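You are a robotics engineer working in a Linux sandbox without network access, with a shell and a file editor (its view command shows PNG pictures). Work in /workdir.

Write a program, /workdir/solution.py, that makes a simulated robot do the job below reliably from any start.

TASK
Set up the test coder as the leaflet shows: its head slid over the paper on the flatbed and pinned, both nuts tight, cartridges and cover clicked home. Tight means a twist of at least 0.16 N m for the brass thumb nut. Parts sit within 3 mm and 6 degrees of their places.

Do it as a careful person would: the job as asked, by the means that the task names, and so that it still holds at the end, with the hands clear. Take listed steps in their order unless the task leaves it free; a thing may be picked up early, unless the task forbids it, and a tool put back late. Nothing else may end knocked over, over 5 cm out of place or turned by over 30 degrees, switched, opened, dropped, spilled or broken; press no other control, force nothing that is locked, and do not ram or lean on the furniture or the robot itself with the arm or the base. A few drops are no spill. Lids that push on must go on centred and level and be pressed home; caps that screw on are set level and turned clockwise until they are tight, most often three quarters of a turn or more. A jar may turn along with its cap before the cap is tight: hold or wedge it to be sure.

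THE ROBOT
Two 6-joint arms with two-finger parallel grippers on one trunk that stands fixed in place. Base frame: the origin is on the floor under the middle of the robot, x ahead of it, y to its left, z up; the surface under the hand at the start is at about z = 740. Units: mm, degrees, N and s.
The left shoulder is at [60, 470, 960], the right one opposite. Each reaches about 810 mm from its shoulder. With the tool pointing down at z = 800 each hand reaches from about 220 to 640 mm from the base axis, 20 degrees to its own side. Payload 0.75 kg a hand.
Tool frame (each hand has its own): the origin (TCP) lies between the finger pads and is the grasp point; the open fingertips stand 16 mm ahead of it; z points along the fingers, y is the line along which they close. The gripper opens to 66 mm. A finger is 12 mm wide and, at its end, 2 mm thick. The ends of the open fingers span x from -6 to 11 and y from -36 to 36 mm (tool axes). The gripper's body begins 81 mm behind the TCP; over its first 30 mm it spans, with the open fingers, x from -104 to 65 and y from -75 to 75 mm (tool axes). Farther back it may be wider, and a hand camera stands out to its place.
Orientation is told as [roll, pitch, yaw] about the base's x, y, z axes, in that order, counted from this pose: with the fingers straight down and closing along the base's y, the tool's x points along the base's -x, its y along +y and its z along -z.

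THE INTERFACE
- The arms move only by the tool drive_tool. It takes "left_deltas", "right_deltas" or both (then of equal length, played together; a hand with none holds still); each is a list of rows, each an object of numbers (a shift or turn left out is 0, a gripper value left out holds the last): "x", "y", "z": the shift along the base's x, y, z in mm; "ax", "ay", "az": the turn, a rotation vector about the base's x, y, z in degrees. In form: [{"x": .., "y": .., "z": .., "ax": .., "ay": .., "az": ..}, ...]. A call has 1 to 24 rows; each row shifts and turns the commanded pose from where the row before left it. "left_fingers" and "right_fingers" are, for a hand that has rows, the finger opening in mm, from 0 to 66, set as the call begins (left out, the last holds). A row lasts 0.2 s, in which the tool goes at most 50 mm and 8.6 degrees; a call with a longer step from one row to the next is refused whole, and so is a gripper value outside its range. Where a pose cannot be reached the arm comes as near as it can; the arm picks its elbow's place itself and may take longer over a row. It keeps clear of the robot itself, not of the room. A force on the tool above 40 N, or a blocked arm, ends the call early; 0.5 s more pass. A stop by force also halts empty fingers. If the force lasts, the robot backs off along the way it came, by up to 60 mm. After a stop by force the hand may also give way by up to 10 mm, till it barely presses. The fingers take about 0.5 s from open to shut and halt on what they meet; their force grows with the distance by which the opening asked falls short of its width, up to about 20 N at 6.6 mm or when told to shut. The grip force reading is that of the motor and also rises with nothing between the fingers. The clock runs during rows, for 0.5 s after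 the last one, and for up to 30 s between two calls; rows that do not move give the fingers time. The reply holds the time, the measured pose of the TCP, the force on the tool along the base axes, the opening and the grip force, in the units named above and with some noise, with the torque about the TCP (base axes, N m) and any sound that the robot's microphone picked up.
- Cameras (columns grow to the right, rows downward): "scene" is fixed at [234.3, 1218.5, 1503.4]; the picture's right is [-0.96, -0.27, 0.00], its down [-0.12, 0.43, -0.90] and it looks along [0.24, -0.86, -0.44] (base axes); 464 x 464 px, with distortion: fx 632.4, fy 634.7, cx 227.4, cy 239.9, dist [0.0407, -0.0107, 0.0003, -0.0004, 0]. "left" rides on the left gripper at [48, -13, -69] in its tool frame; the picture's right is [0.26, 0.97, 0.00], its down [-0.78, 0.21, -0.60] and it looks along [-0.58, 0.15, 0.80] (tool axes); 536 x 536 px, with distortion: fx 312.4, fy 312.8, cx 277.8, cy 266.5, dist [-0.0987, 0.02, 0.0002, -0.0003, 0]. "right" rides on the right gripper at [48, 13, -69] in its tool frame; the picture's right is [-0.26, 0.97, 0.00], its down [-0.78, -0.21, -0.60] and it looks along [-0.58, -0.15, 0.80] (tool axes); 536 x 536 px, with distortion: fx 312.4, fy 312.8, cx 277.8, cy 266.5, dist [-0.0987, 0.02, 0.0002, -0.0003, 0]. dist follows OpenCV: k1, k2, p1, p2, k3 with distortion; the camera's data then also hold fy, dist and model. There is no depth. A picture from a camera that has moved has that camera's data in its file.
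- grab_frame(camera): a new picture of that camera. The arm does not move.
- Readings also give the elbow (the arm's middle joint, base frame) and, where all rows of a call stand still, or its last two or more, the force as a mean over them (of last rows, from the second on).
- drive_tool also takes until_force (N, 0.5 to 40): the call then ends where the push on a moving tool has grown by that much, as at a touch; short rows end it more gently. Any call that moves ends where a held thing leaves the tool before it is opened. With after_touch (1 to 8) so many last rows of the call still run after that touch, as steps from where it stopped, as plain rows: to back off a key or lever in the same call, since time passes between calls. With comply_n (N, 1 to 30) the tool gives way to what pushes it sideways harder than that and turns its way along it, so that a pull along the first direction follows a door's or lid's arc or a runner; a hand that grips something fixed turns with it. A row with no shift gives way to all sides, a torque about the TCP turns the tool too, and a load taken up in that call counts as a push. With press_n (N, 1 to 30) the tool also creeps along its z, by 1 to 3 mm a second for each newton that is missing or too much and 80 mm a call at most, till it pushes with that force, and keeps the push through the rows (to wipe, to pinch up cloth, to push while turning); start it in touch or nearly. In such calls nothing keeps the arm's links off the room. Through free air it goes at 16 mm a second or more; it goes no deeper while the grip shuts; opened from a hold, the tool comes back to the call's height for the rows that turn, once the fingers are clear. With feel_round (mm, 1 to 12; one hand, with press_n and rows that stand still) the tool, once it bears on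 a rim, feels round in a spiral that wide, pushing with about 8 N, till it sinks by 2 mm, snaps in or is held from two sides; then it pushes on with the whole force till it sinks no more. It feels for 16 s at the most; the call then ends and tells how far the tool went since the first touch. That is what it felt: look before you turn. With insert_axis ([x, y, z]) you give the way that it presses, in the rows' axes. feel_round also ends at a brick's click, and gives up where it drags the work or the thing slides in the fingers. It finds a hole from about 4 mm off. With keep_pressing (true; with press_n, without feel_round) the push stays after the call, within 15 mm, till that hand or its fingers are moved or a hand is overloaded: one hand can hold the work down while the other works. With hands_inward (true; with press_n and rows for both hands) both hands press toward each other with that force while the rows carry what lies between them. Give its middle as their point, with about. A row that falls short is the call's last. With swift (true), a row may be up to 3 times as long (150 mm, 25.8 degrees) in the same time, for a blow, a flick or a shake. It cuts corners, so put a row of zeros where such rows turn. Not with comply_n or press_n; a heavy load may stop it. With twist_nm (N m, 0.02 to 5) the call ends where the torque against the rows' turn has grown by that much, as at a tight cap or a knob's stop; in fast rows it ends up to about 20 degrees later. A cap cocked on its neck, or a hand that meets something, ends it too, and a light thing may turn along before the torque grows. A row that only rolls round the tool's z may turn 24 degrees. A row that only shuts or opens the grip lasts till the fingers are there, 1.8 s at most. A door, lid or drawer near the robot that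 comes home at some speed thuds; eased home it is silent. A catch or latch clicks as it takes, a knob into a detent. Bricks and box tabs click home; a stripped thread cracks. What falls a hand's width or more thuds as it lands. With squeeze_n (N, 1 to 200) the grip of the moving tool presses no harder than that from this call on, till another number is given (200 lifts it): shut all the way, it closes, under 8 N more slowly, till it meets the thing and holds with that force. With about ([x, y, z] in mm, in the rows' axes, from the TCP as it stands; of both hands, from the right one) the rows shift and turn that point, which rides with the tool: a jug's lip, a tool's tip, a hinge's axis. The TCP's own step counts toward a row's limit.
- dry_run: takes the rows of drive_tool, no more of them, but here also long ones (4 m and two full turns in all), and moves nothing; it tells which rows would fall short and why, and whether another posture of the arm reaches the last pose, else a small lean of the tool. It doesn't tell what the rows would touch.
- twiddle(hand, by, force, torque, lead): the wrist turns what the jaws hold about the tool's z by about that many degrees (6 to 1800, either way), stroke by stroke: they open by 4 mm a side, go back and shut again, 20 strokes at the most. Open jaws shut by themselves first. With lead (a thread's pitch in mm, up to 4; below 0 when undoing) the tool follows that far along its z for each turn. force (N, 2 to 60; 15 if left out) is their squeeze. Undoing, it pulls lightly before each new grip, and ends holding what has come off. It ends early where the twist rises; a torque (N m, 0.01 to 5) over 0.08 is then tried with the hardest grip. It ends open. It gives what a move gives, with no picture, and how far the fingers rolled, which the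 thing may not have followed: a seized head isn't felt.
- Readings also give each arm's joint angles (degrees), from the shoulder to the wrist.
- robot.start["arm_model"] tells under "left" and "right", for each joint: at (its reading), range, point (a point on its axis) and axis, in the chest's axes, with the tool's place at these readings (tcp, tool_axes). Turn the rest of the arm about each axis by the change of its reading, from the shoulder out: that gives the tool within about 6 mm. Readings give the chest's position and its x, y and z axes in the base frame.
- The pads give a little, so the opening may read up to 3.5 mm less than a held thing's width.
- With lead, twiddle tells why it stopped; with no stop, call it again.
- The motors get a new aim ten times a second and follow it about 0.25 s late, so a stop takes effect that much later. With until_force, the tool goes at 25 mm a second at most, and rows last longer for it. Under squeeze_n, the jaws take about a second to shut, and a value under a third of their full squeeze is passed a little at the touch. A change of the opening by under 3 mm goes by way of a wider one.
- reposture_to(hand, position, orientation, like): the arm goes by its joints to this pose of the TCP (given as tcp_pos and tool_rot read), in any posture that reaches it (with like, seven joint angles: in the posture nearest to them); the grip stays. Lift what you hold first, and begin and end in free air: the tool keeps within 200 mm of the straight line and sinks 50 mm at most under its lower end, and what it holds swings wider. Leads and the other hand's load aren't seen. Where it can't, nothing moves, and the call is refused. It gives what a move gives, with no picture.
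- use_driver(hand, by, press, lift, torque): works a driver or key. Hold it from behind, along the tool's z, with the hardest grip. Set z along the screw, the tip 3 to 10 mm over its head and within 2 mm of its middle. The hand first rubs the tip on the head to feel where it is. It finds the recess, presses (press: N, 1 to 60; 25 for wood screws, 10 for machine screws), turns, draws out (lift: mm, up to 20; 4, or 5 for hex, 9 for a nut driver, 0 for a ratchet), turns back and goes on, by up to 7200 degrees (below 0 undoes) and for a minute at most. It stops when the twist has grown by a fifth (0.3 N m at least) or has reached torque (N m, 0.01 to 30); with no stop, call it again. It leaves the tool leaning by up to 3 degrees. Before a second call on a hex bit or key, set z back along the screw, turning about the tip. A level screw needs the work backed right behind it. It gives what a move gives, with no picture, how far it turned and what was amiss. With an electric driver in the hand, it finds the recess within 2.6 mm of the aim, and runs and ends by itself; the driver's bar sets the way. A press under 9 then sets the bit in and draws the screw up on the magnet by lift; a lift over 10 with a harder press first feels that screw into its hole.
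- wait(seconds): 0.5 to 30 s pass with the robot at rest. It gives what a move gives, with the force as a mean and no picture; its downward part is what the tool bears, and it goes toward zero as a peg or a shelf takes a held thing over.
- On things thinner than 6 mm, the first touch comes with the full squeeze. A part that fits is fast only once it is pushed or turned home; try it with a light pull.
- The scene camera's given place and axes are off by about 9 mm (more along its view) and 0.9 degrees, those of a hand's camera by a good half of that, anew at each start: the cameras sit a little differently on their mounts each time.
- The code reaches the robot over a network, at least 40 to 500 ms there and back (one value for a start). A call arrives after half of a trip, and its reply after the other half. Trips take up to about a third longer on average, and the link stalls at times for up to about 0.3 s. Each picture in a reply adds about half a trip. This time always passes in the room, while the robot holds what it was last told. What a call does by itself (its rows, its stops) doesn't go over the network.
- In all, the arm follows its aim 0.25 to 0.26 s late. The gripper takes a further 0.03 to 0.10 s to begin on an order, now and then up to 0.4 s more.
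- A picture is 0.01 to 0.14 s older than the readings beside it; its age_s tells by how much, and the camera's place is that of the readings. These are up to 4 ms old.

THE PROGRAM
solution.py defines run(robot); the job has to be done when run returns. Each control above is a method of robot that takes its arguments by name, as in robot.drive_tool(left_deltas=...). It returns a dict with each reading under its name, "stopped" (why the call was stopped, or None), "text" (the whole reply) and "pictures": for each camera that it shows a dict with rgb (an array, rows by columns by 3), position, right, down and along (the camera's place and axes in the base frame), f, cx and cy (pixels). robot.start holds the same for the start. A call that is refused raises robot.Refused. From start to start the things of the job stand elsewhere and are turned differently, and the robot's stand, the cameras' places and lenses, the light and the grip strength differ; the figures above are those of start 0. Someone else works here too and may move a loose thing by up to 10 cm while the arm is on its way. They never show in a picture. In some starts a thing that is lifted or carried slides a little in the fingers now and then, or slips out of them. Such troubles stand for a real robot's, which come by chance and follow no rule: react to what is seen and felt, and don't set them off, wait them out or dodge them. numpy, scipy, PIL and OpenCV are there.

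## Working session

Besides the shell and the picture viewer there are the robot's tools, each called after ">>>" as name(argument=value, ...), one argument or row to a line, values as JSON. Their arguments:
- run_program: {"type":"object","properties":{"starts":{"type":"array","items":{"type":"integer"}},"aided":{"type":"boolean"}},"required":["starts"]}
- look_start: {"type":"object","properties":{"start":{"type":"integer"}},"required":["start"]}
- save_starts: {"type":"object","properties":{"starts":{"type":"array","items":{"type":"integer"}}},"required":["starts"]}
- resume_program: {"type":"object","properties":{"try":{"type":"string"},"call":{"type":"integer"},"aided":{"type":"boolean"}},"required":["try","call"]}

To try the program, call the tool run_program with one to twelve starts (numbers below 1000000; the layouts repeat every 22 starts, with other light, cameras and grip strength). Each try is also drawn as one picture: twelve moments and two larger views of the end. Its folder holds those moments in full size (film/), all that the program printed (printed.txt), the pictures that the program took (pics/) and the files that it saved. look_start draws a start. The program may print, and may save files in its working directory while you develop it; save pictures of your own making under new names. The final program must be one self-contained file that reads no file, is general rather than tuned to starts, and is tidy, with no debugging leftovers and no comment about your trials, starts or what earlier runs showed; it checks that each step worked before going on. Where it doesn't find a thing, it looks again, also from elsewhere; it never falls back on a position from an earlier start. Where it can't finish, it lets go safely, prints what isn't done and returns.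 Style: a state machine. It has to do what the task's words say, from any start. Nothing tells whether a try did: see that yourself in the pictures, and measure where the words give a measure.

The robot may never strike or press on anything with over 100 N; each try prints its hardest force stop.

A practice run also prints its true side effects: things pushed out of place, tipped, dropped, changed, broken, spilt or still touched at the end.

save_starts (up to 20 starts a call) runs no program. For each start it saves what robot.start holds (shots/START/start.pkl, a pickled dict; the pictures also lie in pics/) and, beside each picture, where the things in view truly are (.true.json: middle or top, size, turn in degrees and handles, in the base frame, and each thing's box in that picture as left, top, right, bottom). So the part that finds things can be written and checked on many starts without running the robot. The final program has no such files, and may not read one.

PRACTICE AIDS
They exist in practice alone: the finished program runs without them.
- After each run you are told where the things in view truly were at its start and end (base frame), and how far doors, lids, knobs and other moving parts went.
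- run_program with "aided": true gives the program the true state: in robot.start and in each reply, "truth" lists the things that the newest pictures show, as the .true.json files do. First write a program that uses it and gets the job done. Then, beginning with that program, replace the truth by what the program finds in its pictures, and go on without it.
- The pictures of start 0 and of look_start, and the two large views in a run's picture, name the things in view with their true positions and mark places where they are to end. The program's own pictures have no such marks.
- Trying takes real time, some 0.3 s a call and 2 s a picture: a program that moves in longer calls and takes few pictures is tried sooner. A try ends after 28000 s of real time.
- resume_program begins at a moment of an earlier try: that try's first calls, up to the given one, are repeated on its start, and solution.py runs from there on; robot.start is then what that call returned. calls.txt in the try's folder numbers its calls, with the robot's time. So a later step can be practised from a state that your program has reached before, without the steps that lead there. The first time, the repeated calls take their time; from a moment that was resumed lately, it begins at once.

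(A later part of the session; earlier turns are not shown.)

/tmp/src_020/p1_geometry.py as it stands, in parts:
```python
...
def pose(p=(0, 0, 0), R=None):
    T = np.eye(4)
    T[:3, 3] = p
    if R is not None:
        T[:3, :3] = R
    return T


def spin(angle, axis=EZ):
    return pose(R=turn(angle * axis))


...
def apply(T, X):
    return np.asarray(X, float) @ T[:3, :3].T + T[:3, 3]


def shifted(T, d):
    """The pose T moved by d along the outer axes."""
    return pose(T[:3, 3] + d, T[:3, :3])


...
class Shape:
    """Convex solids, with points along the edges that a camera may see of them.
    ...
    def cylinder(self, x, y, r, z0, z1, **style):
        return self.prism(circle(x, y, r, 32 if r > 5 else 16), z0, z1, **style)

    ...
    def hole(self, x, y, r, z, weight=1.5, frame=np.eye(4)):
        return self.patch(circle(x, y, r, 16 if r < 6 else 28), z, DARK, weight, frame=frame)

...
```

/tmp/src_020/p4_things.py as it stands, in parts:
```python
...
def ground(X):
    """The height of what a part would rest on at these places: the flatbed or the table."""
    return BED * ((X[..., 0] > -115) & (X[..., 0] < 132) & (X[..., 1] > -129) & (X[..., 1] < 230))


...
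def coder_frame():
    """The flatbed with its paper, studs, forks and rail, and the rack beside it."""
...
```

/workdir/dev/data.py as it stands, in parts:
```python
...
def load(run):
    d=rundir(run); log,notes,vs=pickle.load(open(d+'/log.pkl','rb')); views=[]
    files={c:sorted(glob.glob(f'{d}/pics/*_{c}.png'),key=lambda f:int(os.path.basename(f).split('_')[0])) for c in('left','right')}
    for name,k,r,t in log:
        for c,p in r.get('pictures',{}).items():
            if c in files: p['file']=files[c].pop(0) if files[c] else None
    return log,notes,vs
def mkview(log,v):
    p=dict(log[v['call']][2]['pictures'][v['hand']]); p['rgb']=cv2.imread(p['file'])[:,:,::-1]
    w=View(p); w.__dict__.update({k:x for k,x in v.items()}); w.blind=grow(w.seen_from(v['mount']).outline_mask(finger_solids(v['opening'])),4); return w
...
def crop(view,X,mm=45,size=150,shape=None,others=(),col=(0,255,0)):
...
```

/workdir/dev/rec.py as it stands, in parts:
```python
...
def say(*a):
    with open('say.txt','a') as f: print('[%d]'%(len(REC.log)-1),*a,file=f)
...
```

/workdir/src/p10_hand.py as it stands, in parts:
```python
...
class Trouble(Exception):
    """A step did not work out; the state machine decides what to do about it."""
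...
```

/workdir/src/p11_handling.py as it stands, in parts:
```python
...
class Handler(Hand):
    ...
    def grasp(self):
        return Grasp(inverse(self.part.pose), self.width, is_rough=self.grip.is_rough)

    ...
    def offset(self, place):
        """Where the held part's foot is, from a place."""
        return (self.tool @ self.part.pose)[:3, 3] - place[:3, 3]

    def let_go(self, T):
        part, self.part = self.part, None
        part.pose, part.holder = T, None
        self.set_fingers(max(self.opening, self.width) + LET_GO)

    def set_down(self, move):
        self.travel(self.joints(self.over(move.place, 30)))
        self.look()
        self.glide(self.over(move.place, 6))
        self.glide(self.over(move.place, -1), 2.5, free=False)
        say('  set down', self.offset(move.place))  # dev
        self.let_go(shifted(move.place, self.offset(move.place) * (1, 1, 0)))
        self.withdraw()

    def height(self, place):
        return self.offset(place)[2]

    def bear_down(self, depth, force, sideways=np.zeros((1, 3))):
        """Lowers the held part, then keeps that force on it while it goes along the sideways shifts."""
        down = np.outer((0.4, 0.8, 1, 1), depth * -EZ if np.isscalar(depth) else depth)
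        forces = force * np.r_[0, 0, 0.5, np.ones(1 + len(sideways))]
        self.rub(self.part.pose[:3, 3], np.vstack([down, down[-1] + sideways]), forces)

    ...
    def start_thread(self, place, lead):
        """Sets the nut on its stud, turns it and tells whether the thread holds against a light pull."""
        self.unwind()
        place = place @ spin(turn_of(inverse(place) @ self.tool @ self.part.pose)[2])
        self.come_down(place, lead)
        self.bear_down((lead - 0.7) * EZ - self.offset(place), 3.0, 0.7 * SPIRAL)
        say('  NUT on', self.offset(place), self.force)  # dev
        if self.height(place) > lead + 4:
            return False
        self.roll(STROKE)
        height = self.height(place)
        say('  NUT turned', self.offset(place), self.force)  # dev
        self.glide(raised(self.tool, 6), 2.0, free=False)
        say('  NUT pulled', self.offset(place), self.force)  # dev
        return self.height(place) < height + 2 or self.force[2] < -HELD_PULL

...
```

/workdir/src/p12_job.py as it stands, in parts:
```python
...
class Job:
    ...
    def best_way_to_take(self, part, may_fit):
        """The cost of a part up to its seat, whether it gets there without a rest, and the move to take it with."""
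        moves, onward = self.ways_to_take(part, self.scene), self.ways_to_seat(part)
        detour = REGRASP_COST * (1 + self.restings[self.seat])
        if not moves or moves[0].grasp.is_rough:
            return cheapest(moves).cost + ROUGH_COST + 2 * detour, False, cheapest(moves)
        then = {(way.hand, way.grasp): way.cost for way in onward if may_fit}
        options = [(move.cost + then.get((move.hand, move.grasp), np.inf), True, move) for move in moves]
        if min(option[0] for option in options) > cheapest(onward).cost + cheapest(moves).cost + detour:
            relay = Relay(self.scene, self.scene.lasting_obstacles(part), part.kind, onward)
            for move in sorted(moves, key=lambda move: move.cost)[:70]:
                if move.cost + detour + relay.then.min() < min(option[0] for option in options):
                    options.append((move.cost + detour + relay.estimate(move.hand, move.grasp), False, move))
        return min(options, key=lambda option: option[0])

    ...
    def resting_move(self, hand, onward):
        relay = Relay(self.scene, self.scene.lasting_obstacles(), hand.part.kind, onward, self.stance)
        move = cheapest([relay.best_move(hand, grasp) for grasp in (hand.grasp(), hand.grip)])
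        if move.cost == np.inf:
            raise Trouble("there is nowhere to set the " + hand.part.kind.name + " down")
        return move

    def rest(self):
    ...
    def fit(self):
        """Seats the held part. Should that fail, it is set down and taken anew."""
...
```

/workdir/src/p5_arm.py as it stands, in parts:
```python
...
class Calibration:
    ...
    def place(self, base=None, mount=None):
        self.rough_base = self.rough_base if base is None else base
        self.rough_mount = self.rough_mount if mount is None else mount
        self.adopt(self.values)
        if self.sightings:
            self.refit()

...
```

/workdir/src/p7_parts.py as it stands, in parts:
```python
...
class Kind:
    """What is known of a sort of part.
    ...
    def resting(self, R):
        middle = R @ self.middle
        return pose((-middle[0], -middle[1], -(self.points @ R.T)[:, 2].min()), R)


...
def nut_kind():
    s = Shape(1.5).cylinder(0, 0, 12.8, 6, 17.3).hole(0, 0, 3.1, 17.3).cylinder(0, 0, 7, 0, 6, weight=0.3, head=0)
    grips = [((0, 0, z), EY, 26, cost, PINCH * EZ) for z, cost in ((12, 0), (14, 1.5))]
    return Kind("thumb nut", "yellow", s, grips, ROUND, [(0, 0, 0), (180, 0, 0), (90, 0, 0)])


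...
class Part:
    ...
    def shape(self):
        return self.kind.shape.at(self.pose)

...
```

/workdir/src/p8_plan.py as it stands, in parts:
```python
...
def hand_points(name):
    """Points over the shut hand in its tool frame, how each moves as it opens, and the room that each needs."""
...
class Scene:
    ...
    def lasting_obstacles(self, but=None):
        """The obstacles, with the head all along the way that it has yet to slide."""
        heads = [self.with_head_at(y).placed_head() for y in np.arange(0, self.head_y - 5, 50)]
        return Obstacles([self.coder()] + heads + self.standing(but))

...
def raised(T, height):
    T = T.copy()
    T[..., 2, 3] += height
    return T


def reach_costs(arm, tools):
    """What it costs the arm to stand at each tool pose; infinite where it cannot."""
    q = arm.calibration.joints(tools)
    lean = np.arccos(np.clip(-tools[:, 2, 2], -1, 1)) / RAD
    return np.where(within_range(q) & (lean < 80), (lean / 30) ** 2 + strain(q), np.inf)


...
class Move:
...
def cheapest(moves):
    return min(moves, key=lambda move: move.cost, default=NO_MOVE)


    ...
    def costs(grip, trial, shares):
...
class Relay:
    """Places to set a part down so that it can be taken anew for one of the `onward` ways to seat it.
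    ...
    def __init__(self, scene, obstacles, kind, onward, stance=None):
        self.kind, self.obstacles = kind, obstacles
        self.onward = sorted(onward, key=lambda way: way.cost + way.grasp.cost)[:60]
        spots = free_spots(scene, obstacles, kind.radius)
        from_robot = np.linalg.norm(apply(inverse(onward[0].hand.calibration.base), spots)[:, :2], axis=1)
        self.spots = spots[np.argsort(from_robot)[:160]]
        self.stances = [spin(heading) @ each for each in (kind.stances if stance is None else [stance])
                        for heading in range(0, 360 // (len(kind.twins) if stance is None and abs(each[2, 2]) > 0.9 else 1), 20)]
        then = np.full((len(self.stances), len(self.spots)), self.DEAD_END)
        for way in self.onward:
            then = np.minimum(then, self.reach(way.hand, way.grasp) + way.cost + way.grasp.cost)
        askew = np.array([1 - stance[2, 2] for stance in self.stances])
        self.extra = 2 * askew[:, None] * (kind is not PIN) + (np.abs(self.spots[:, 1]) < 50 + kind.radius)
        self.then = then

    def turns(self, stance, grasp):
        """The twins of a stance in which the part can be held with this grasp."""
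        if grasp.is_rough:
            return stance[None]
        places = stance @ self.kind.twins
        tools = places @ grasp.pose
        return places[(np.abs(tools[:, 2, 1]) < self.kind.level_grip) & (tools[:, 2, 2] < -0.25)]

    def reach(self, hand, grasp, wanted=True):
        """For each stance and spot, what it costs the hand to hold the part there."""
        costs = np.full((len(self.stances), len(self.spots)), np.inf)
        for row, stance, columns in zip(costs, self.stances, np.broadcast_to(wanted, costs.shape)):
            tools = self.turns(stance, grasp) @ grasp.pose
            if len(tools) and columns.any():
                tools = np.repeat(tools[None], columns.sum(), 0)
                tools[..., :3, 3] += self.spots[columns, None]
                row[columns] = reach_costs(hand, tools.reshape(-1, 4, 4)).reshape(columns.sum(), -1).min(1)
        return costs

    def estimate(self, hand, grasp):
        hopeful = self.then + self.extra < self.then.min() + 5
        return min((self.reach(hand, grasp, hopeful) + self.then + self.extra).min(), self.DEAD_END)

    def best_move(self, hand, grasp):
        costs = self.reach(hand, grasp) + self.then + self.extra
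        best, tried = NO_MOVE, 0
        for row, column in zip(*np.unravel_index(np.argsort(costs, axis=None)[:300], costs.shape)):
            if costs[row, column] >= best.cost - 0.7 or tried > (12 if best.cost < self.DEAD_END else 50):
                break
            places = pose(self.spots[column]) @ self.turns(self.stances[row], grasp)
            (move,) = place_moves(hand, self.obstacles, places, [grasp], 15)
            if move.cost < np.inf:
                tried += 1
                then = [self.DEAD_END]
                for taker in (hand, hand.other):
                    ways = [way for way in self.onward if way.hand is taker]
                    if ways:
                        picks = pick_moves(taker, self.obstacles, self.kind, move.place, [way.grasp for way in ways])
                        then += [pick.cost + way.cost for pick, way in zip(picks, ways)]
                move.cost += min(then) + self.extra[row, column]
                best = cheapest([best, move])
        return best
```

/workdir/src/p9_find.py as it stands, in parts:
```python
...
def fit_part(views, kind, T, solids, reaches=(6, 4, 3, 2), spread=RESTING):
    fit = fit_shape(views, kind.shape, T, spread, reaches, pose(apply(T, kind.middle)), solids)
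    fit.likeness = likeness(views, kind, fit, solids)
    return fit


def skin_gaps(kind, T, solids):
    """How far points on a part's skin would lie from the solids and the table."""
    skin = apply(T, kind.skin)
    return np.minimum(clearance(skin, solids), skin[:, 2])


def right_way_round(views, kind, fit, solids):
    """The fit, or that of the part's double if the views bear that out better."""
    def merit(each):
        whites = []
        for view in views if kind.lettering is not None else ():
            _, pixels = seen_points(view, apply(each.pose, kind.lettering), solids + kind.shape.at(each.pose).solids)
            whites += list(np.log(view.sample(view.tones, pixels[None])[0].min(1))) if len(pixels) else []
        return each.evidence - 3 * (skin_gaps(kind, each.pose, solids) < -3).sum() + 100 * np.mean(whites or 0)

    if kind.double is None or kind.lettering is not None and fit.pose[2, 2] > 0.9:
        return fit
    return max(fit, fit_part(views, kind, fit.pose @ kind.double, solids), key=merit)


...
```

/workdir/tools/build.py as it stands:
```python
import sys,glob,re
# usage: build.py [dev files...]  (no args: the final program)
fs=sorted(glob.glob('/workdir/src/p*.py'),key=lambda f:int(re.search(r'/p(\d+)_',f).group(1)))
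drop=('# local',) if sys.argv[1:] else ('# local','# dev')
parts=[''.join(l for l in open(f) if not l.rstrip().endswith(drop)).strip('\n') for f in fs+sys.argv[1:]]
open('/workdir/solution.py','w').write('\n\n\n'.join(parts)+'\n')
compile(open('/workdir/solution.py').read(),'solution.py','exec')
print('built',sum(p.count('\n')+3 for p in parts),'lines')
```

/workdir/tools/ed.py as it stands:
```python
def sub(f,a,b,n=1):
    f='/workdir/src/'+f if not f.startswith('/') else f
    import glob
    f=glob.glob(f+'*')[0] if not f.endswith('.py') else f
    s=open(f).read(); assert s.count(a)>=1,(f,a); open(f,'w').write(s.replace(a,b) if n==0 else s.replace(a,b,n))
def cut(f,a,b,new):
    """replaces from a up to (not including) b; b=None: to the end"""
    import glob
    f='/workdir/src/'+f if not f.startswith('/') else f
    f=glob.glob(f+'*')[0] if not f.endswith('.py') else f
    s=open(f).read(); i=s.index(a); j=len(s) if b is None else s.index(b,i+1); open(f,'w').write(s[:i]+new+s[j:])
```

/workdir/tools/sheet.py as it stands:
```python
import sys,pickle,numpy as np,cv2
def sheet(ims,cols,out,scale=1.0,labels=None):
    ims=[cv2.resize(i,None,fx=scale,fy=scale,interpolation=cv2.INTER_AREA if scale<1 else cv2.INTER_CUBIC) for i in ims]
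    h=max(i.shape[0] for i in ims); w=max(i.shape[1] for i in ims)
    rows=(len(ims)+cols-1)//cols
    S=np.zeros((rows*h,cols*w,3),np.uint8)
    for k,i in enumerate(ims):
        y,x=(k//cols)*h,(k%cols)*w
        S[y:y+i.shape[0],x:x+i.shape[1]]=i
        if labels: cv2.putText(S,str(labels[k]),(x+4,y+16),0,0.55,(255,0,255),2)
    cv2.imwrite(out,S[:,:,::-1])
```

```bash
cd /workdir; PYTHONPATH=tools python3 - <<'E'
from ed import *
sub('p7_','''    s = Shape(1.5).cylinder(0, 0, 12.8, 6, 17.3).hole(0, 0, 3.1, 17.3).cylinder(0, 0, 7, 0, 6, weight=0.3, head=0)
    grips = [((0, 0, z), EY, 26, cost, PINCH * EZ) for z, cost in ((12, 0), (14, 1.5))]
    return Kind("thumb nut", "yellow", s, grips, ROUND, [(0, 0, 0), (180, 0, 0), (90, 0, 0)])
''','''    s = Shape(1.5).cylinder(0, 0, 12.8, 6, 17.3).cylinder(0, 0, 7, 0, 6, weight=0.3, crease=0.25, foot=2, head=0)
    s.hole(0, 0, 3.1, 17.3).hole(0, 0, 3.1, 0, frame=spin(180, EX))
    grips = [((0, 0, z), EY, 26, cost, PINCH * EZ) for z, cost in ((12, 0), (14, 1.5), (9, 2), (7, 3))]
    boss_up = pose((0, 0, 23.3)) @ spin(180, EX)
    return Kind("thumb nut", "yellow", s, grips, ROUND, [(0, 0, 0), (180, 0, 0), (90, 0, 0)], boss_up)
''')
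sub('p9_','''    return max(fit, fit_part(views, kind, fit.pose @ kind.double, solids), key=merit)
''','''    double, sight = fit.pose @ kind.double, apply(fit.pose, kind.middle) - views[0].eye
    drop = apply(fit.pose, kind.points)[:, 2].min() - apply(double, kind.points)[:, 2].min()
    return max(fit, fit_part(views, kind, shifted(double, sight * drop / min(sight[2], -1)), solids), key=merit)
''')
sub('p11_','''        say('  NUT on', self.offset(place), self.force)  # dev
''','''        for _ in range(4):
            if self.is_blocked or self.height(place) < 0:
                break
            self.bear_down(1.2, 3.0)
        say('  NUT on', self.offset(place), self.force)  # dev
''')
E
python3 tools/build.py dev/rec.py; cat dev/data.py | head -40; cat > /tmp/n.py <<'E'
import sys,glob; sys.path.insert(0,'/workdir/dev')
from data import *
np.set_printoptions(precision=1,suppress=True,linewidth=200)
for d in sorted(glob.glob('/workdir/runs/02[45]_*')):
    run=d.split('/')[-1]; log,notes,vs=load(run); out=[]
    for v in vs:
        if v.get('target') and v['target'][0] in sys.argv[1:]:
            kind=[k for k in STOCK if k.name==v['target'][0]][0]
            w=mkview(log,v); T=v['target'][1]; solids=coder_frame().solids
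            f=fit_part([w],kind,T,solids)
            double,sight=f.pose@kind.double,apply(f.pose,kind.middle)-w.eye
            drop=apply(f.pose,kind.points)[:,2].min()-apply(double,kind.points)[:,2].min()
            g=fit_part([w],kind,shifted(double,sight*drop/sight[2]),solids)
            out.append('%d: %.0f/%.0f (%.2f %.2f)'%(v['call'],f.evidence,g.evidence,f.likeness,g.likeness))
    print(run,' | '.join(out[:8]),flush=True)
E
timeout 500 python3 /tmp/n.py "thumb nut"
```

```text
built 2658 lines
import os; os.environ['OPENBLAS_NUM_THREADS']='1'
import sys,glob,pickle,re,time; sys.path[:0]=['/workdir/src','/workdir/dev','/workdir/tools']
for f in sorted(glob.glob('/workdir/src/p*.py'),key=lambda f:int(re.search(r'/p(\d+)_',f).group(1)))[-1:]: exec('from %s import *'%os.path.basename(f)[:-3])
from sheet import sheet
np.set_printoptions(precision=1,suppress=True,linewidth=200)
def rundir(r): return r if r.startswith('/') else '/workdir/runs/'+r
def load(run):
    d=rundir(run); log,notes,vs=pickle.load(open(d+'/log.pkl','rb')); views=[]
    files={c:sorted(glob.glob(f'{d}/pics/*_{c}.png'),key=lambda f:int(os.path.basename(f).split('_')[0])) for c in('left','right')}
    for name,k,r,t in log:
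        for c,p in r.get('pictures',{}).items():
            if c in files: p['file']=files[c].pop(0) if files[c] else None
    return log,notes,vs
def mkview(log,v):
    p=dict(log[v['call']][2]['pictures'][v['hand']]); p['rgb']=cv2.imread(p['file'])[:,:,::-1]
    w=View(p); w.__dict__.update({k:x for k,x in v.items()}); w.blind=grow(w.seen_from(v['mount']).outline_mask(finger_solids(v['opening'])),4); return w
def truths(log):
    T=[]
    for name,k,r,t in log:
        for x in r.get('truth') or []:
            if not any(u['name']==x['name'] and np.linalg.norm(np.subtract(u['centre'],x['centre']))<3 for u in T): T.append(x)
    return T
def survey(run):
    log,notes,vs=load(run); views=[]; lf=None
    for hand,base,mount,cams,leaf in notes:
        lf=leaf
        for v,c in zip([v for v in vs if v['hand']==hand],cams): views.append(mkview(log,{**v,'pose':c,'mount':mount}))
    T=truths(log); H=[t for t in T if t['name']=='coder head'][0]['centre']; M=np.array([H[0]-74,H[1]-147,740.])
    sc=Scene(); sc.leaflet=lf
    return views,sc,[{**t,'p':np.array(t['centre'])-M} for t in T if t['name'] not in('coder head','leaflet')],M
def show(im): return (255*(im/255.)**.75).astype(np.uint8)
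def crop(view,X,mm=45,size=150,shape=None,others=(),col=(0,255,0)):
    c=view.project(np.asarray(X,float)); r=mm*view.focal[0]/((X-view.eye)@view.pose[:3,2]); s=size/(2*r)
    A=np.array([[-s,0,size/2+s*c[0]],[0,-s,size/2+s*c[1]]]); im=cv2.warpAffine(show(view.rgb),A,(size,size),flags=cv2.INTER_CUBIC)
    if shape is not None:
        t=Trace(view,shape,others)
        if len(t.index):
            g,tr=t.search(2)
            for p,a,b in zip(t.pixels@A[:,:2].T+A[:,2],g,tr): cv2.circle(im,tuple(np.round(p*16).astype(int)),12,col if b>0 and abs(a)<1.2 else (255,0,255),-1,cv2.LINE_AA,4)
    return im
024_start44 93: 39/5 (0.81 0.43) | 111: 42/1 (0.77 0.40) | 196: 24/0 (0.64 0.39) | 214: 44/-0 (0.80 0.39)
024_start45 82: 37/-2 (0.72 0.38) | 128: 32/-9 (0.68 0.32) | 159: 44/1 (0.80 0.40) | 189: 42/2 (0.77 0.41) | 218: 52/0 (0.80 0.39) | 236: 50/3 (0.84 0.42) | 332: 6/8 (0.44 0.47) | 342: 44/0 (0.78 0.39)
024_start49 81: 43/-8 (0.79 0.32) | 125: 43/-2 (0.77 0.37) | 159: 43/-3 (0.78 0.37) | 193: 39/0 (0.74 0.39) | 227: 38/2 (0.73 0.40) | 339: -3/-0 (0.36 0.39) | 366: 37/2 (0.73 0.40)
024_start52 82: -43/-50 (0.00 0.00) | 90: 41/-0 (0.76 0.39) | 284: 36/5 (0.78 0.44) | 302: 45/-2 (0.80 0.38)
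024_start53 84: 38/3 (0.74 0.42) | 100: 39/18 (0.56 0.45) | 187: 41/-1 (0.76 0.39)
024_start54 79: 42/6 (0.72 0.42) | 176: 55/4 (0.85 0.43) | 193: 41/0 (0.76 0.39)
024_start55 78: 37/11 (0.78 0.49) | 95: 53/-1 (0.87 0.38) | 184: 47/3 (0.79 0.42) | 200: 45/2 (0.80 0.41)
024_start56 82: 35/6 (0.76 0.44) | 99: 46/-3 (0.80 0.37) | 186: 48/4 (0.82 0.42)
024_start58 83: 43/5 (0.79 0.43) | 172: 44/5 (0.79 0.43)
024_start63 80: 40/10 (0.78 0.47) | 96: 44/0 (0.79 0.39) | 185: 37/10 (0.76 0.48) | 200: 49/2 (0.83 0.41)
024_start64 80: 37/4 (0.75 0.43) | 98: 36/-8 (0.72 0.33) | 187: 38/6 (0.75 0.44)
024_start65 80: 48/-2 (0.82 0.37) | 169: 49/-4 (0.83 0.36)
025_start45 86: 40/-0 (0.75 0.39) | 183: 51/1 (0.78 0.40) | 199: 45/-1 (0.79 0.38)
025_start46 100: 38/12 (0.76 0.49) | 116: 42/-4 (0.77 0.36) | 209: 43/-0 (0.77 0.39)
025_start47 83: 33/2 (0.69 0.40) | 171: 21/2 (0.61 0.41) | 187: 47/-2 (0.81 0.38)
025_start48 79: 35/4 (0.71 0.42) | 165: 36/12 (0.72 0.48)
025_start50 84: 47/3 (0.81 0.41) | 172: 52/-2 (0.84 0.37)
025_start51 81: 46/5 (0.81 0.43) | 95: 44/7 (0.79 0.45) | 183: 34/27 (0.70 0.60) | 265: 40/23 (0.75 0.57) | 346: 20/31 (0.54 0.60) | 428: 40/23 (0.75 0.57) | 511: 9/8 (0.47 0.45) | 519: 37/23 (0.72 0.57)
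025_start52 82: 27/14 (0.65 0.51) | 98: 38/-2 (0.74 0.38) | 191: 39/6 (0.82 0.44) | 209: 45/-0 (0.80 0.39)
025_start57 82: 35/3 (0.72 0.41) | 166: 28/8 (0.65 0.45)
025_start59 88: 33/6 (0.71 0.44) | 104: 41/4 (0.76 0.43) | 193: 31/0 (0.69 0.39) | 210: 46/3 (0.81 0.41)
025_start60 81: 36/-0 (0.72 0.39) | 167: 47/2 (0.81 0.41) | 252: 38/3 (0.73 0.41) | 269: 42/8 (0.77 0.45)
025_start61 92: 33/-0 (0.71 0.39) | 109: 44/-2 (0.80 0.38) | 200: 43/1 (0.78 0.40)
025_start62 111: 47/-5 (0.81 0.35) | 198: 45/3 (0.79 0.41) | 215: 44/6 (0.79 0.44)
```

```bash
cd /workdir; cat > /tmp/n2.py <<'E'
import sys,glob; sys.path.insert(0,'/workdir/dev')
from data import *
log,notes,vs=load('025_start51'); ims=[]; kind=NUT
for v in vs:
    if v['call'] in (183,265,346,428):
        w=mkview(log,v); T=v['target'][1]; solids=coder_frame().solids
        f=fit_part([w],kind,T,solids)
        double,sight=f.pose@kind.double,apply(f.pose,kind.middle)-w.eye
        drop=apply(f.pose,kind.points)[:,2].min()-apply(double,kind.points)[:,2].min()
        g=fit_part([w],kind,shifted(double,sight*drop/sight[2]),solids)
        print(v['call'],apply(f.pose,kind.middle),apply(g.pose,kind.middle),f.evidence,g.evidence,g.expected,[t['centre'] for t in log[v['call']][2].get('truth') or [] if 'nut' in t['name']])
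        ims+=[crop(w,apply(g.pose,kind.middle),20,330),crop(w,apply(g.pose,kind.middle),20,330,kind.shape.at(g.pose))]
sheet(ims,4,'/workdir/view/a.png')
E
python3 /tmp/n2.py
```

```text
183 [ -78.3 -260.7    8.4] [ -75.9 -260.5    8.5] 34.40331419830861 27.025841455688493 125.87264403521141 [[345.0, 11.0, 786.0], [323.0, -310.0, 748.0]]
265 [ -67.3 -168.3    8.4] [ -66.6 -166.5    8.4] 39.69066882612634 23.271719188700963 124.38710438017442 [[345.0, 11.0, 786.0], [333.0, -217.0, 748.0]]
346 [ -69.6 -168.7    8.6] [ -68.4 -170.4    8.6] 20.47275934245884 31.404970806038836 115.09069324247564 [[345.0, 11.0, 786.0], [331.0, -220.0, 748.0]]
428 [ -68.2 -165.     8.4] [ -66.4 -163.7    8.4] 39.61579935891978 23.392732626314885 124.55938110296358 [[345.0, 11.0, 786.0], [333.0, -213.0, 748.0]]
```

View /workdir/view/a.png

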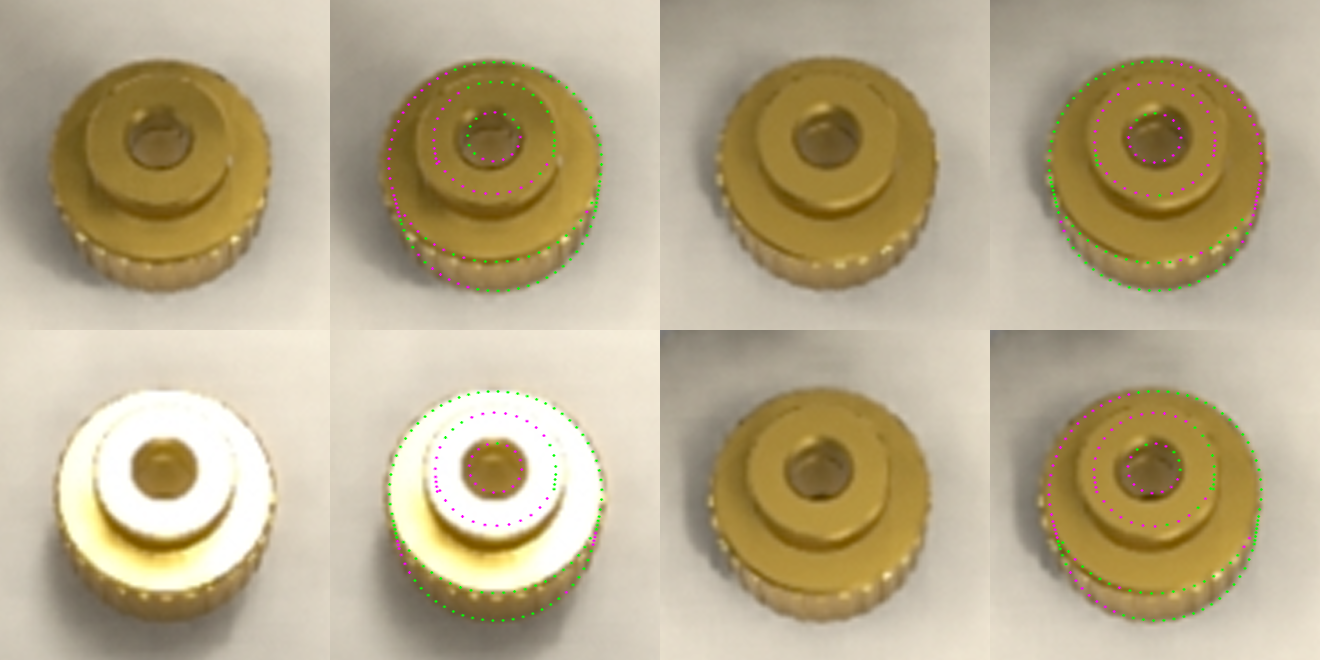

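```bash
cd /workdir; cat > /tmp/n3.py <<'E'
import sys,glob; sys.path.insert(0,'/workdir/dev')
from data import *
def kind_of(R,zk,rb,rh,H=17.3):
    s = Shape(1.5).cylinder(0, 0, R, zk, H).cylinder(0, 0, rb, 0, zk, weight=0.3, crease=0.25, foot=2, head=0)
    s.hole(0, 0, 3.1, H).hole(0, 0, rh, 0, frame=spin(180, EX))
    return Kind("thumb nut", "yellow", s, [], ROUND, [(0, 0, 0)], pose((0, 0, H+zk)) @ spin(180, EX))
def cases(run,calls=None):
    log,notes,vs=load(run); return [(mkview(log,v),v['target'][1]) for v in vs if v.get('target') and v['target'][0]=='thumb nut' and (calls is None or v['call'] in calls)]
flipped=cases('025_start51',(183,265,346,428,519)); up=cases('025_start52')+cases('025_start47')+cases('025_start59')
def ev(kind,cs):
    out=[]
    for w,T in cs:
        f=fit_part([w],kind,T,[])
        double,sight=f.pose@kind.double,apply(f.pose,kind.middle)-w.eye
        drop=apply(f.pose,kind.points)[:,2].min()-apply(double,kind.points)[:,2].min()
        g=fit_part([w],kind,shifted(double,sight*drop/sight[2]),[]); out.append((f.evidence,g.evidence))
    return np.array(out)
for p in [(12.8,6,7,3.1),(12.8,6,8.3,3.7),(13.0,6,8.3,3.7),(13.2,6,8.3,3.7),(13.0,6,8.0,3.7),(13.0,6,8.6,3.7),(13.0,6,8.3,4.0),(13.0,6,8.3,3.4),(13.0,5,8.3,3.7),(13.0,7,8.3,3.7),(13.2,5,8.3,3.7),(13.2,7,8.3,3.7)]:
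    k=kind_of(*p); a,b=ev(k,flipped),ev(k,up); print(p,'flipped',a.mean(0),(a[:,1]-a[:,0]).round(),'upright',b.mean(0),(b[:,0]-b[:,1]).min().round(),flush=True)
E
python3 /tmp/n3.py
```

```text
(12.8, 6, 7, 3.1) flipped [34.2 25.6] [ -7. -16.  11. -16. -14.] upright [36.6  3. ] 12.0
(12.8, 6, 8.3, 3.7) flipped [34.2 41.8] [ 3.  0. 31.  0.  4.] upright [36.6  2.5] 15.0
(13.0, 6, 8.3, 3.7) flipped [23.8 50.4] [25. 25. 34. 22. 27.] upright [40.1  7.5] 8.0
(13.2, 6, 8.3, 3.7) flipped [15.9 52.9] [39. 38. 26. 39. 42.] upright [38.3 15.6] 4.0
(13.0, 6, 8.0, 3.7) flipped [23.8 51. ] [23. 26. 35. 23. 28.] upright [40.1  7.9] 7.0
(13.0, 6, 8.6, 3.7) flipped [23.8 48.3] [22. 23. 35. 20. 23.] upright [40.1  7.6] 8.0
(13.0, 6, 8.3, 4.0) flipped [23.8 53.8] [28. 28. 37. 25. 31.] upright [40.1  7.6] 7.0
(13.0, 6, 8.3, 3.4) flipped [23.8 45.9] [22. 21. 28. 17. 22.] upright [40.1  7.2] 7.0
(13.0, 5, 8.3, 3.7) flipped [21.2 55.1] [35. 37. 25. 35. 38.] upright [38.8 14.1] 6.0
(13.0, 7, 8.3, 3.7) flipped [25.9 40.8] [12. 11. 28.  9. 15.] upright [40.3  3.7] 13.0
(13.2, 5, 8.3, 3.7) flipped [15. 52.] [40. 40. 19. 42. 44.] upright [36.3 22. ] 3.0
(13.2, 7, 8.3, 3.7) flipped [16.3 46.6] [30. 31. 30. 28. 33.] upright [39.6  9.7] 6.0
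```

```bash
cd /workdir; PYTHONPATH=tools python3 - <<'E'
from ed import *
sub('p7_','''    s = Shape(1.5).cylinder(0, 0, 12.8, 6, 17.3).cylinder(0, 0, 7, 0, 6, weight=0.3, crease=0.25, foot=2, head=0)
    s.hole(0, 0, 3.1, 17.3).hole(0, 0, 3.1, 0, frame=spin(180, EX))
''','''    s = Shape(1.5).cylinder(0, 0, 13, 6, 17.3).cylinder(0, 0, 8, 0, 6, weight=0.3, crease=0.25, foot=2, head=0)
    s.hole(0, 0, 3.1, 17.3).hole(0, 0, 3.9, 0, frame=spin(180, EX))
''')
E
python3 tools/build.py dev/rec.py; (timeout 500 python3 /tmp/n.py "thumb nut" | sed 's/ ([0-9. ]*)//g' | cut -c1-150) & cd tools; cat t_drop.py; timeout 550 python3 t_drop.py 8 20 24 | cut -c1-250; wait
```

```text
built 2658 lines
# a part lies somewhere after a fall: can the planner get it to its seat?
from t_plan import *
out=[]
p12_job.say=lambda *a: out.append({'FETCH':lambda:' | '+a[2][0].upper()+a[3].split()[-1]+('~' if a[4]=='rough' else ''),'FIT':lambda:' fit','TROUBLE':lambda:' !!'+str(a[1])[-30:]}.get(a[0],lambda:'')())
def missing(s): raise SystemExit
def drop(n):
    rng=np.random.default_rng(n); s=int(rng.integers(22)); sc,hands,M=layout(s); i=int(rng.integers(len(SEATS))); seat=SEATS[i]
    job=Job(hands[0].robot); job.scene=sc; sc.is_found=True; job.unchecked=[]
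    for h in job.hands: h.scene=sc; h.calibration.place(pose(-M))
    for x in SEATS[:i]:
        if not sc.loose(x.kind): sc.parts.append(Part(x.kind,x.pose))
        p=sc.loose(x.kind)[0]; p.pose,p.seat,p.needs_turning=x.pose,x,False
    if i>=5: sc.head_y=0
    if not sc.loose(seat.kind): return
    p=sc.loose(seat.kind)[0]; k=p.kind; start=p.middle
    for o in sc.loose(k)[1:]: o.kind=type(k).__new__(type(k)); o.kind.__dict__=k.__dict__
    while True:
        c=start+rng.uniform()*(seat.pose[:3,3]-start)+rng.normal(size=3)*25; j=int(rng.integers(len(k.stances)))
        if k in(EYE,BLACK,BLUE,RED): j=1 if rng.uniform()<.75 else j
        if k is PIN: j=0
        T=on_table(c[0],c[1],rng.uniform(0,360),ground(c))@k.stances[j]
        if clearance(apply(T,k.skin)+EZ*.5,sc.coder().solids+sc.solids(p)).min()>0 and c[0]>-150: break
    p.pose=T; out.clear(); t=time.time()
    job.open_seats=lambda:[seat] if sc.part_in(seat) is None else []; job.survey=job.choose; job.search=lambda:job.report; job.inspect=lambda:None; job.report=lambda:None
    job.run(); print(n,'L%d'%s,k.name[:9],'stance',j,p.middle.round() if 0 else apply(T,k.middle).round(),''.join(out),'OK' if sc.part_in(seat) else 'FAIL','t=%.0f'%(time.time()-t),flush=True)
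    return job,T
if __name__=='__main__':
    for n in (range(*map(int,sys.argv[1].split(':'))) if ':' in sys.argv[1] else map(int,sys.argv[1:])): drop(n)
024_start44 93: 42/13 | 111: 46/3 | 196: 38/6 | 214: 51/2
024_start45 82: 47/-4 | 128: 44/-4 | 159: 51/3 | 189: 51/0 | 218: 55/-1 | 236: 50/6 | 332: 13/15 | 342: 48/-1
024_start49 81: 53/-6 | 125: 46/4 | 159: 48/-1 | 193: 42/-1 | 227: 35/8 | 339: -2/-4 | 366: 47/2
024_start52 82: -43/-50 | 90: 45/3 | 284: 42/7 | 302: 48/4
024_start53 84: 45/5 | 100: 36/26 | 187: 52/-0
024_start54 79: 38/17 | 176: 56/3 | 193: 47/0
024_start55 78: 27/23 | 95: 54/3 | 184: 55/2 | 200: 51/0
024_start56 82: 36/13 | 99: 51/-3 | 186: 55/-0
024_start58 83: 46/8 | 172: 53/-1
024_start63 80: 40/22 | 96: 50/0 | 185: 46/11 | 200: 52/9
024_start64 80: 39/14 | 98: 33/4 | 187: 46/6
024_start65 80: 54/1 | 169: 54/1
025_start45 86: 47/-7 | 183: 55/0 | 199: 49/-2
025_start46 100: 38/15 | 116: 48/-3 | 209: 51/3
025_start47 83: 45/1 | 171: 37/4 | 187: 44/4
025_start48 79: 46/7 | 165: 39/11
025_start50 84: 53/1 | 172: 57/0
025_start51 81: 51/2 | 95: 49/7 | 183: 25/50 | 265: 27/56 | 346: 14/52 | 428: 29/55 | 511: 5/2 | 519: 24/55
025_start52 82: 24/17 | 98: 36/15 | 191: 43/8 | 209: 46/1
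025_start57 82: 46/-1 | 166: 23/2
025_start59 88: 38/10 | 104: 38/13 | 193: 38/9 | 210: 52/5
025_start60 81: 41/1 | 167: 47/13 | 252: 48/3 | 269: 42/11
025_start61 92: 48/4 | 109: 50/1 | 200: 51/4
025_start62 111: 53/-0 | 198: 50/4 | 215: 40/7
8 L15 thumb nut stance 1 [ 155. -169.    9.]  | R3.6 | R3.1 | R3.4 | R3.1 | R3.4 | R3.1 | R3.5 | R3.1 | R3.5 !!be taken where it seems to lie FAIL t=95
20 L19 thumb nut stance 1 [ 123. -148.    9.]  | R4.2 | R3.1 | R3.1 | R3.4 | R3.1 | R3.4 | R3.1 | R3.5 | R3.1 !!be taken where it seems to lie FAIL t=88
24 L8 thumb nut stance 1 [ 108. -159.    9.]  | R4.0 | R3.1 | R3.1 | R3.1 | R3.1 | R3.4 | R3.4 | R3.5 | R3.7 !!be taken where it seems to lie FAIL t=117
```

```bash
cd /workdir; PYTHONPATH=tools python3 - <<'E'
from ed import *
sub('p9_','''        return each.evidence - 3 * (skin_gaps(kind, each.pose, solids) < -3).sum() + 100 * np.mean(whites or 0)
''','''        buried = (skin_gaps(kind, each.pose, solids) < -3).sum()
        return each.evidence + 4 * each.pose[2, 2] - 3 * buried + 100 * np.mean(whites or 0)
''')
sub('p8_','''        then = np.full((len(self.stances), len(self.spots)), self.DEAD_END)
        for way in self.onward:
            then = np.minimum(then, self.reach(way.hand, way.grasp) + way.cost + way.grasp.cost)
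        askew = np.array([1 - stance[2, 2] for stance in self.stances])
        self.extra = 2 * askew[:, None] * (kind is not PIN) + (np.abs(self.spots[:, 1]) < 50 + kind.radius)
        self.then = then
''','''        askew = np.array([1 - stance[2, 2] for stance in self.stances]) * (kind is not PIN)
        self.dead_ends = self.DEAD_END + 10 * askew
        self.extra = 2 * askew[:, None] + (np.abs(self.spots[:, 1]) < 50 + kind.radius)
        self.then = np.repeat(self.dead_ends[:, None], len(self.spots), 1)
        for way in self.onward:
            self.then = np.minimum(self.then, self.reach(way.hand, way.grasp) + way.cost + way.grasp.cost)
''')
sub('p8_','''        costs = np.full((len(self.stances), len(self.spots)), np.inf)
        for row, stance, columns in zip(costs, self.stances, np.broadcast_to(wanted, costs.shape)):
            tools = self.turns(stance, grasp) @ grasp.pose
            if len(tools) and columns.any():
                tools = np.repeat(tools[None], columns.sum(), 0)
                tools[..., :3, 3] += self.spots[columns, None]
                row[columns] = reach_costs(hand, tools.reshape(-1, 4, 4)).reshape(columns.sum(), -1).min(1)
        return costs

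    def estimate(self, hand, grasp):
        hopeful = self.then + self.extra < self.then.min() + 5
        return min((self.reach(hand, grasp, hopeful) + self.then + self.extra).min(), self.DEAD_END)
''','''        costs = np.full((len(self.stances), len(self.spots)), np.inf)
        points, spreads, needs = hand_points(hand.name)
        points = points + (grasp.width + LET_GO) * spreads
        for row, stance, columns in zip(costs, self.stances, np.broadcast_to(wanted, costs.shape)):
            tools = self.turns(stance, grasp) @ grasp.pose
            if len(tools) and columns.any():
                heights = tools[:, 2, :3] @ points.T + tools[:, 2, 3:] - needs
                is_clear = (heights[:, points[:, 2] > -15].min(1) > 0) & (heights.min(1) + self.spots[:, 2:] > 0)
                columns = columns & is_clear.any(1)
                tools = np.repeat(tools[None], columns.sum(), 0)
                tools[..., :3, 3] += self.spots[columns, None]
                each = reach_costs(hand, tools.reshape(-1, 4, 4)).reshape(tools.shape[:2])
                row[columns] = np.where(is_clear[columns], each, np.inf).min(1)
        return costs

    def estimate(self, hand, grasp, margin):
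        """The least cost of a rest and what follows it, among the places that are within the margin of the best."""
        total = self.then + self.extra
        return (self.reach(hand, grasp, total < self.then.min() + margin) + total).min()
''')
sub('p8_','''                then = [self.DEAD_END]
''','''                then = [self.dead_ends[row]]
''')
sub('p12_','''            for move in sorted(moves, key=lambda move: move.cost)[:70]:
                if move.cost + detour + relay.then.min() < min(option[0] for option in options):
                    options.append((move.cost + detour + relay.estimate(move.hand, move.grasp), False, move))
''','''            for margin in (5, np.inf):
                for move in sorted(moves, key=lambda move: move.cost)[:70]:
                    if move.cost + detour + relay.then.min() < min(option[0] for option in options):
                        options.append((move.cost + detour + relay.estimate(move.hand, move.grasp, margin), False, move))
                if min(option[0] for option in options) < np.inf:
                    break
''')
E
python3 tools/build.py dev/rec.py; cd tools; (timeout 570 python3 t_drop.py 8 20 24 51 | cut -c1-250) & timeout 570 python3 t_drop.py 9 13 21 2 1| cut -c1-250; wait
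```

```text
built 2669 lines
8 L15 thumb nut stance 1 [ 155. -169.    9.]  | R6.1 | R2.7 | R2.0 | R0.3 fit OK t=26
20 L19 thumb nut stance 1 [ 123. -148.    9.]  | R5.9 | R2.0 | R0.3 fit OK t=22
24 L8 thumb nut stance 1 [ 108. -159.    9.]  | R6.5 | R1.7 | R0.3 fit OK t=21
51 L8 photo eye stance 2 [  31. -222.   24.]  | R2.7 | L2.7 fit OK t=8
9 L9 cover stance 5 [225. 315.  25.]  | L3.9 | L2.3 fit OK t=5
13 L19 cover stance 5 [-35. 380.  25.]  | L2.3 | R2.3 fit OK t=5
Giving up: there is nowhere to set the red cartridge down
Giving up: there is nowhere to set the red cartridge down
21 L6 red cartr stance 1 [67. 77. 33.]  | L13.8~ !! to set the red cartridge down !! to set the red cartridge down !! to set the red cartridge down !! to set the red cartridge down !! to set the red cartridge down !! to set the red cartridge down !! 
2 L18 thumb nut stance 2 [-129.  -29.   13.]  | L7.5 | R2.1 | L0.3 fit OK t=17
Giving up: there is nowhere to set the lock pin down
Giving up: there is nowhere to set the lock pin down
1 L10 lock pin stance 0 [114. -40.  33.]  | R27.3~ !!where to set the lock pin down !!where to set the lock pin down !!where to set the lock pin down !!where to set the lock pin down !!where to set the lock pin down !!where to set the lock pin down !
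```

```bash
cd /workdir; PYTHONPATH=tools python3 - <<'E'
from ed import *
sub('p12_','''        relay = Relay(self.scene, self.scene.lasting_obstacles(), hand.part.kind, onward, self.stance)
        move = cheapest([relay.best_move(hand, grasp) for grasp in (hand.grasp(), hand.grip)])
        if move.cost == np.inf:
            raise Trouble("there is nowhere to set the " + hand.part.kind.name + " down")
        return move
''','''        for stance in [None] if self.stance is None else [self.stance, raised(self.stance, 4)]:
            relay = Relay(self.scene, self.scene.lasting_obstacles(), hand.part.kind, onward, stance)
            move = cheapest([relay.best_move(hand, grasp) for grasp in (hand.grasp(), hand.grip)])
            if move.cost < np.inf:
                return move
        raise Trouble("there is nowhere to set the " + hand.part.kind.name + " down")
''')
sub('p11_','''        self.let_go(shifted(move.place, self.offset(move.place) * (1, 1, 0)))
''','''        spot = (self.tool @ self.part.pose @ np.r_[self.part.kind.middle, 1])[:3]
        rest = self.part.kind.resting(move.place[:3, :3])
        self.let_go(shifted(rest, (*spot[:2], ground(apply(move.place, self.part.kind.middle)))))
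''')
E
python3 tools/build.py dev/rec.py; (cd tools; timeout 570 python3 t_drop.py 21 1| cut -c1-250) & python3 - <<'E'
import pickle,glob
s=pickle.load(open(sorted(glob.glob('/workdir/shots/*/start.pkl'))[0],'rb'))
m=s['arm_model']['left']
for j in (m['joints'] if 'joints' in m else m): print(j)
E
sed -n 12,71p src/p4_things.py; sed -n 5,40p src/p3_gripper.py; wait
```

```text
built 2672 lines
at
range
point
axis
slides
tcp
tool_axes
RING_Y, RING_TOP = 57.15, 64.1
RACK_X, RACK_Y, RACK_TOP = 120.4, -250.2, 14.6
HEAD_PARKED = 145.3

ALONG_Y = pose(R=turn((90, 0, 0)))
FACING_ROBOT = pose(R=np.array([[0, 0, -1], [-1, 0, 0], [0, 1, 0]]))


def ground(X):
    """The height of what a part would rest on at these places: the flatbed or the table."""
    return BED * ((X[..., 0] > -115) & (X[..., 0] < 132) & (X[..., 1] > -129) & (X[..., 1] < 230))


def on_rack(X):
    return (np.abs(X[..., 0] - 90) < 52) & (np.abs(X[..., 1] - RACK_Y) < 76)


def coder_frame():
    """The flatbed with its paper, studs, forks and rail, and the rack beside it."""
    s = Shape(4.0)
    s.box(-114.8, 132, -129, 229.6, 0, 22, weight=0.2, crease=0, head=0)
    s.patch(rectangle(-110.9, 94.1, 49.2, 222.3), BED, weight=0.6, sides=(1, 2, 3))
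    s.patch(rectangle(-110.9, 94.1, -122.3, -49.2), BED, weight=0.6, sides=(0, 1, 3))
    s.patch(rectangle(-113.4, 130, -49.2, 49.2), BED, (0.7, 0.6, -0.3), sides=(0, 2))
    for k in range(5):
        x = -110.8 + 52.1 * k
        s.patch(rectangle(x, x + 46, -43.4, 43.4), BED, (-0.3, -0.1, 0.95), 1.2, None if k < 4 else (3,))
    for side in (1, -1):
        s.cylinder(STUD_X, side * STUD_Y, 2.9, BED, STUD_TOP, weight=0.5, crease=0, head=0)
        s.cylinder(DOWEL_X, side * STUD_Y, 2.9, BED, 34, weight=0.5, crease=0, head=0)
        s.box(FORK_X - 10.9, FORK_X + 10.9, *sorted((side * 61.55, side * 65.05)), BED, FORK_END_TOP, crease=0.3)
        for way in (1, -1):
            prong = np.array([(4.6, BED), (10.9, BED), (10.9, FORK_TOP), (7.2, FORK_TOP), (4.6, 40.9)])
            s.prism((prong * (way, 1) + (FORK_X, 0))[::way], *sorted((side * 53.27, side * 61.05)),
                    crease=0.3, frame=ALONG_Y)
            s.box(*sorted((61.5 + way * 5.3, 61.5 + way * 11.8)), *sorted((RACK_Y + side * 52, RACK_Y + side * 60)),
                  1, 22.6, weight=0.5, crease=0.3, foot=0)
    s.cylinder(152, 43, 22, -57, 57, weight=0, frame=ALONG_Y)
    s.box(100.4, 128.7, 216.8, 228.1, 22, 116.5, weight=0.6, crease=0.2, foot=0)
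    s.box(100.4, 128.7, -127.6, -116.6, 22, 116.5, weight=0.6, crease=0.2, foot=0)
    s.box(104.6, 125, -120, 220, 79.3, 110.4).hole(RAIL_X, 0, 4.46, 110.4)
    s.box(101.3, 139.4, RACK_Y - 75, RACK_Y + 75, 0, RACK_TOP, foot=0)
    s.hole(RACK_X, RACK_Y + 40, 4.55, RACK_TOP).hole(RACK_X, RACK_Y - 40, 9.4, RACK_TOP)
    s.patch(rectangle(39.4, 101.3, RACK_Y - 75, RACK_Y + 75), 1, DARK, 0.5, (0, 2, 3))
    return s


def coder_head():
    """The carriage with the cartridge holder and the ring, standing over the paper."""
    s = Shape(3.0)
    s.box(94.6, 134.8, -31.7, 31.7, 113, CARRIAGE_TOP, foot=0).hole(RAIL_X, 0, 4.46, CARRIAGE_TOP)
    s.box(94.6, 103.5, -31.7, 31.7, 44, 114, weight=0.6, crease=0.3, head=0)
    s.box(126, 134.8, -31.7, 31.7, 70, 114, weight=0)
    s.box(57, 96, -19.8, 19.8, 48, 63.8, weight=0.5, crease=0.3, foot=0)
    s.box(10.05, 58.75, -38.4, 38.4, BAY_FLOOR, HOLDER_TOP, foot=0.3)
    for y in (-BAY_PITCH, 0, BAY_PITCH):
        s.patch(rectangle(HOLDER_X - 20.55, HOLDER_X + 20.55, y - 10.47, y + 10.47), HOLDER_TOP, DARK)
        s.patch(rectangle(y - 10.75, y + 10.75, 52, 67.3), -10.05, BRIGHT, 0.6, (1, 2, 3), FACING_ROBOT)
    s.cylinder(HOLDER_X, RING_Y, 14.55, 51.4, RING_TOP, weight=0.6, crease=0.4, foot=0.3)
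    return s.hole(HOLDER_X, RING_Y, 9.36, RING_TOP, 0.8)

OPEN = 66.0
TIP = np.array([2.5, 0.0, 16.0])
PINCH = np.array([2.5, 0.0, 10.0])

# Sections through a finger: z, the span in x, and the span in y beyond half the opening.
FINGER_SECTIONS = ((16.0, -2.0, 7.5, 0.0, 2.0), (-5.0, -9.7, 13.0, 2.1, 12.0), (-32.0, -19.5, 18.5, 4.8, 23.0),
                   (-48.0, -25.5, 28.5, 6.0, 26.0), (-68.0, -26.0, 24.0, 6.0, 27.0))
# The cameras' nominal poses, and boxes round the rest of the hand: a frame and the spans in its x, y and z.
MOUNTS = {"left": from_vector((47.75, -12.64, -68.6, -31.13, -23.98, 72.45)),
          "right": from_vector((47.8, 12.7, -69.86, -25.66, -33.36, 100.8))}
CAMERA_BOX = (-8, 8, -8, 8, -19, -2)
BODY_BOXES = ((np.eye(4), (-26, 20, -75, 75, -100, -79)), (np.eye(4), (20, 48, -16, 16, -90, -83)),
              (np.eye(4), (-62, -26, -15, 15, -126, -100)), (np.eye(4), (-38, 20, -26, 26, -225, -100)),
              (from_vector((-82.5, 0, -104.7, 0, 25, 0)), (-21, 21, -21, 21, -25, 0)))


def finger_solids(opening):
    fingers = Shape()
    for side in (1, -1):
        rings = [[(x, side * (opening / 2 + y), z) for x in (x0, x1) for y in (y0, y1)]
                 for z, x0, x1, y0, y1 in FINGER_SECTIONS]
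        fingers.hull(rings[0] + rings[1] + rings[2]).hull(rings[2] + rings[3] + rings[4])
    return fingers


def finger_edges(opening):
    """The outline of the fingers as their own camera sees it."""
    fingers = Shape(1.5)
    for side in (1, -1):
        def at(x, y, z):
            return np.array([x, side * (opening / 2 + y), z + 0.6])

        for a, b, out, weight in ((at(-2.46, 0.17, 13.56), at(-21.97, 5.62, -40), (-1, -side / 2, 0), 1),
                                  (at(-0.91, 0.01, 15.25), at(5.1, 0.1, 15.45), (0, -side, 0.3), 2),
                                  (at(7.96, 2.45, 14.27), at(15.95, 19.6, -25), (1, 0, 1), 1)):
21 L6 red cartr stance 1 [67. 77. 33.]  | L13.8~ | R2.5 fit OK t=45
1 L10 lock pin stance 0 [114. -40.  33.]  | R27.3~ | R3.6 fit OK t=31
```

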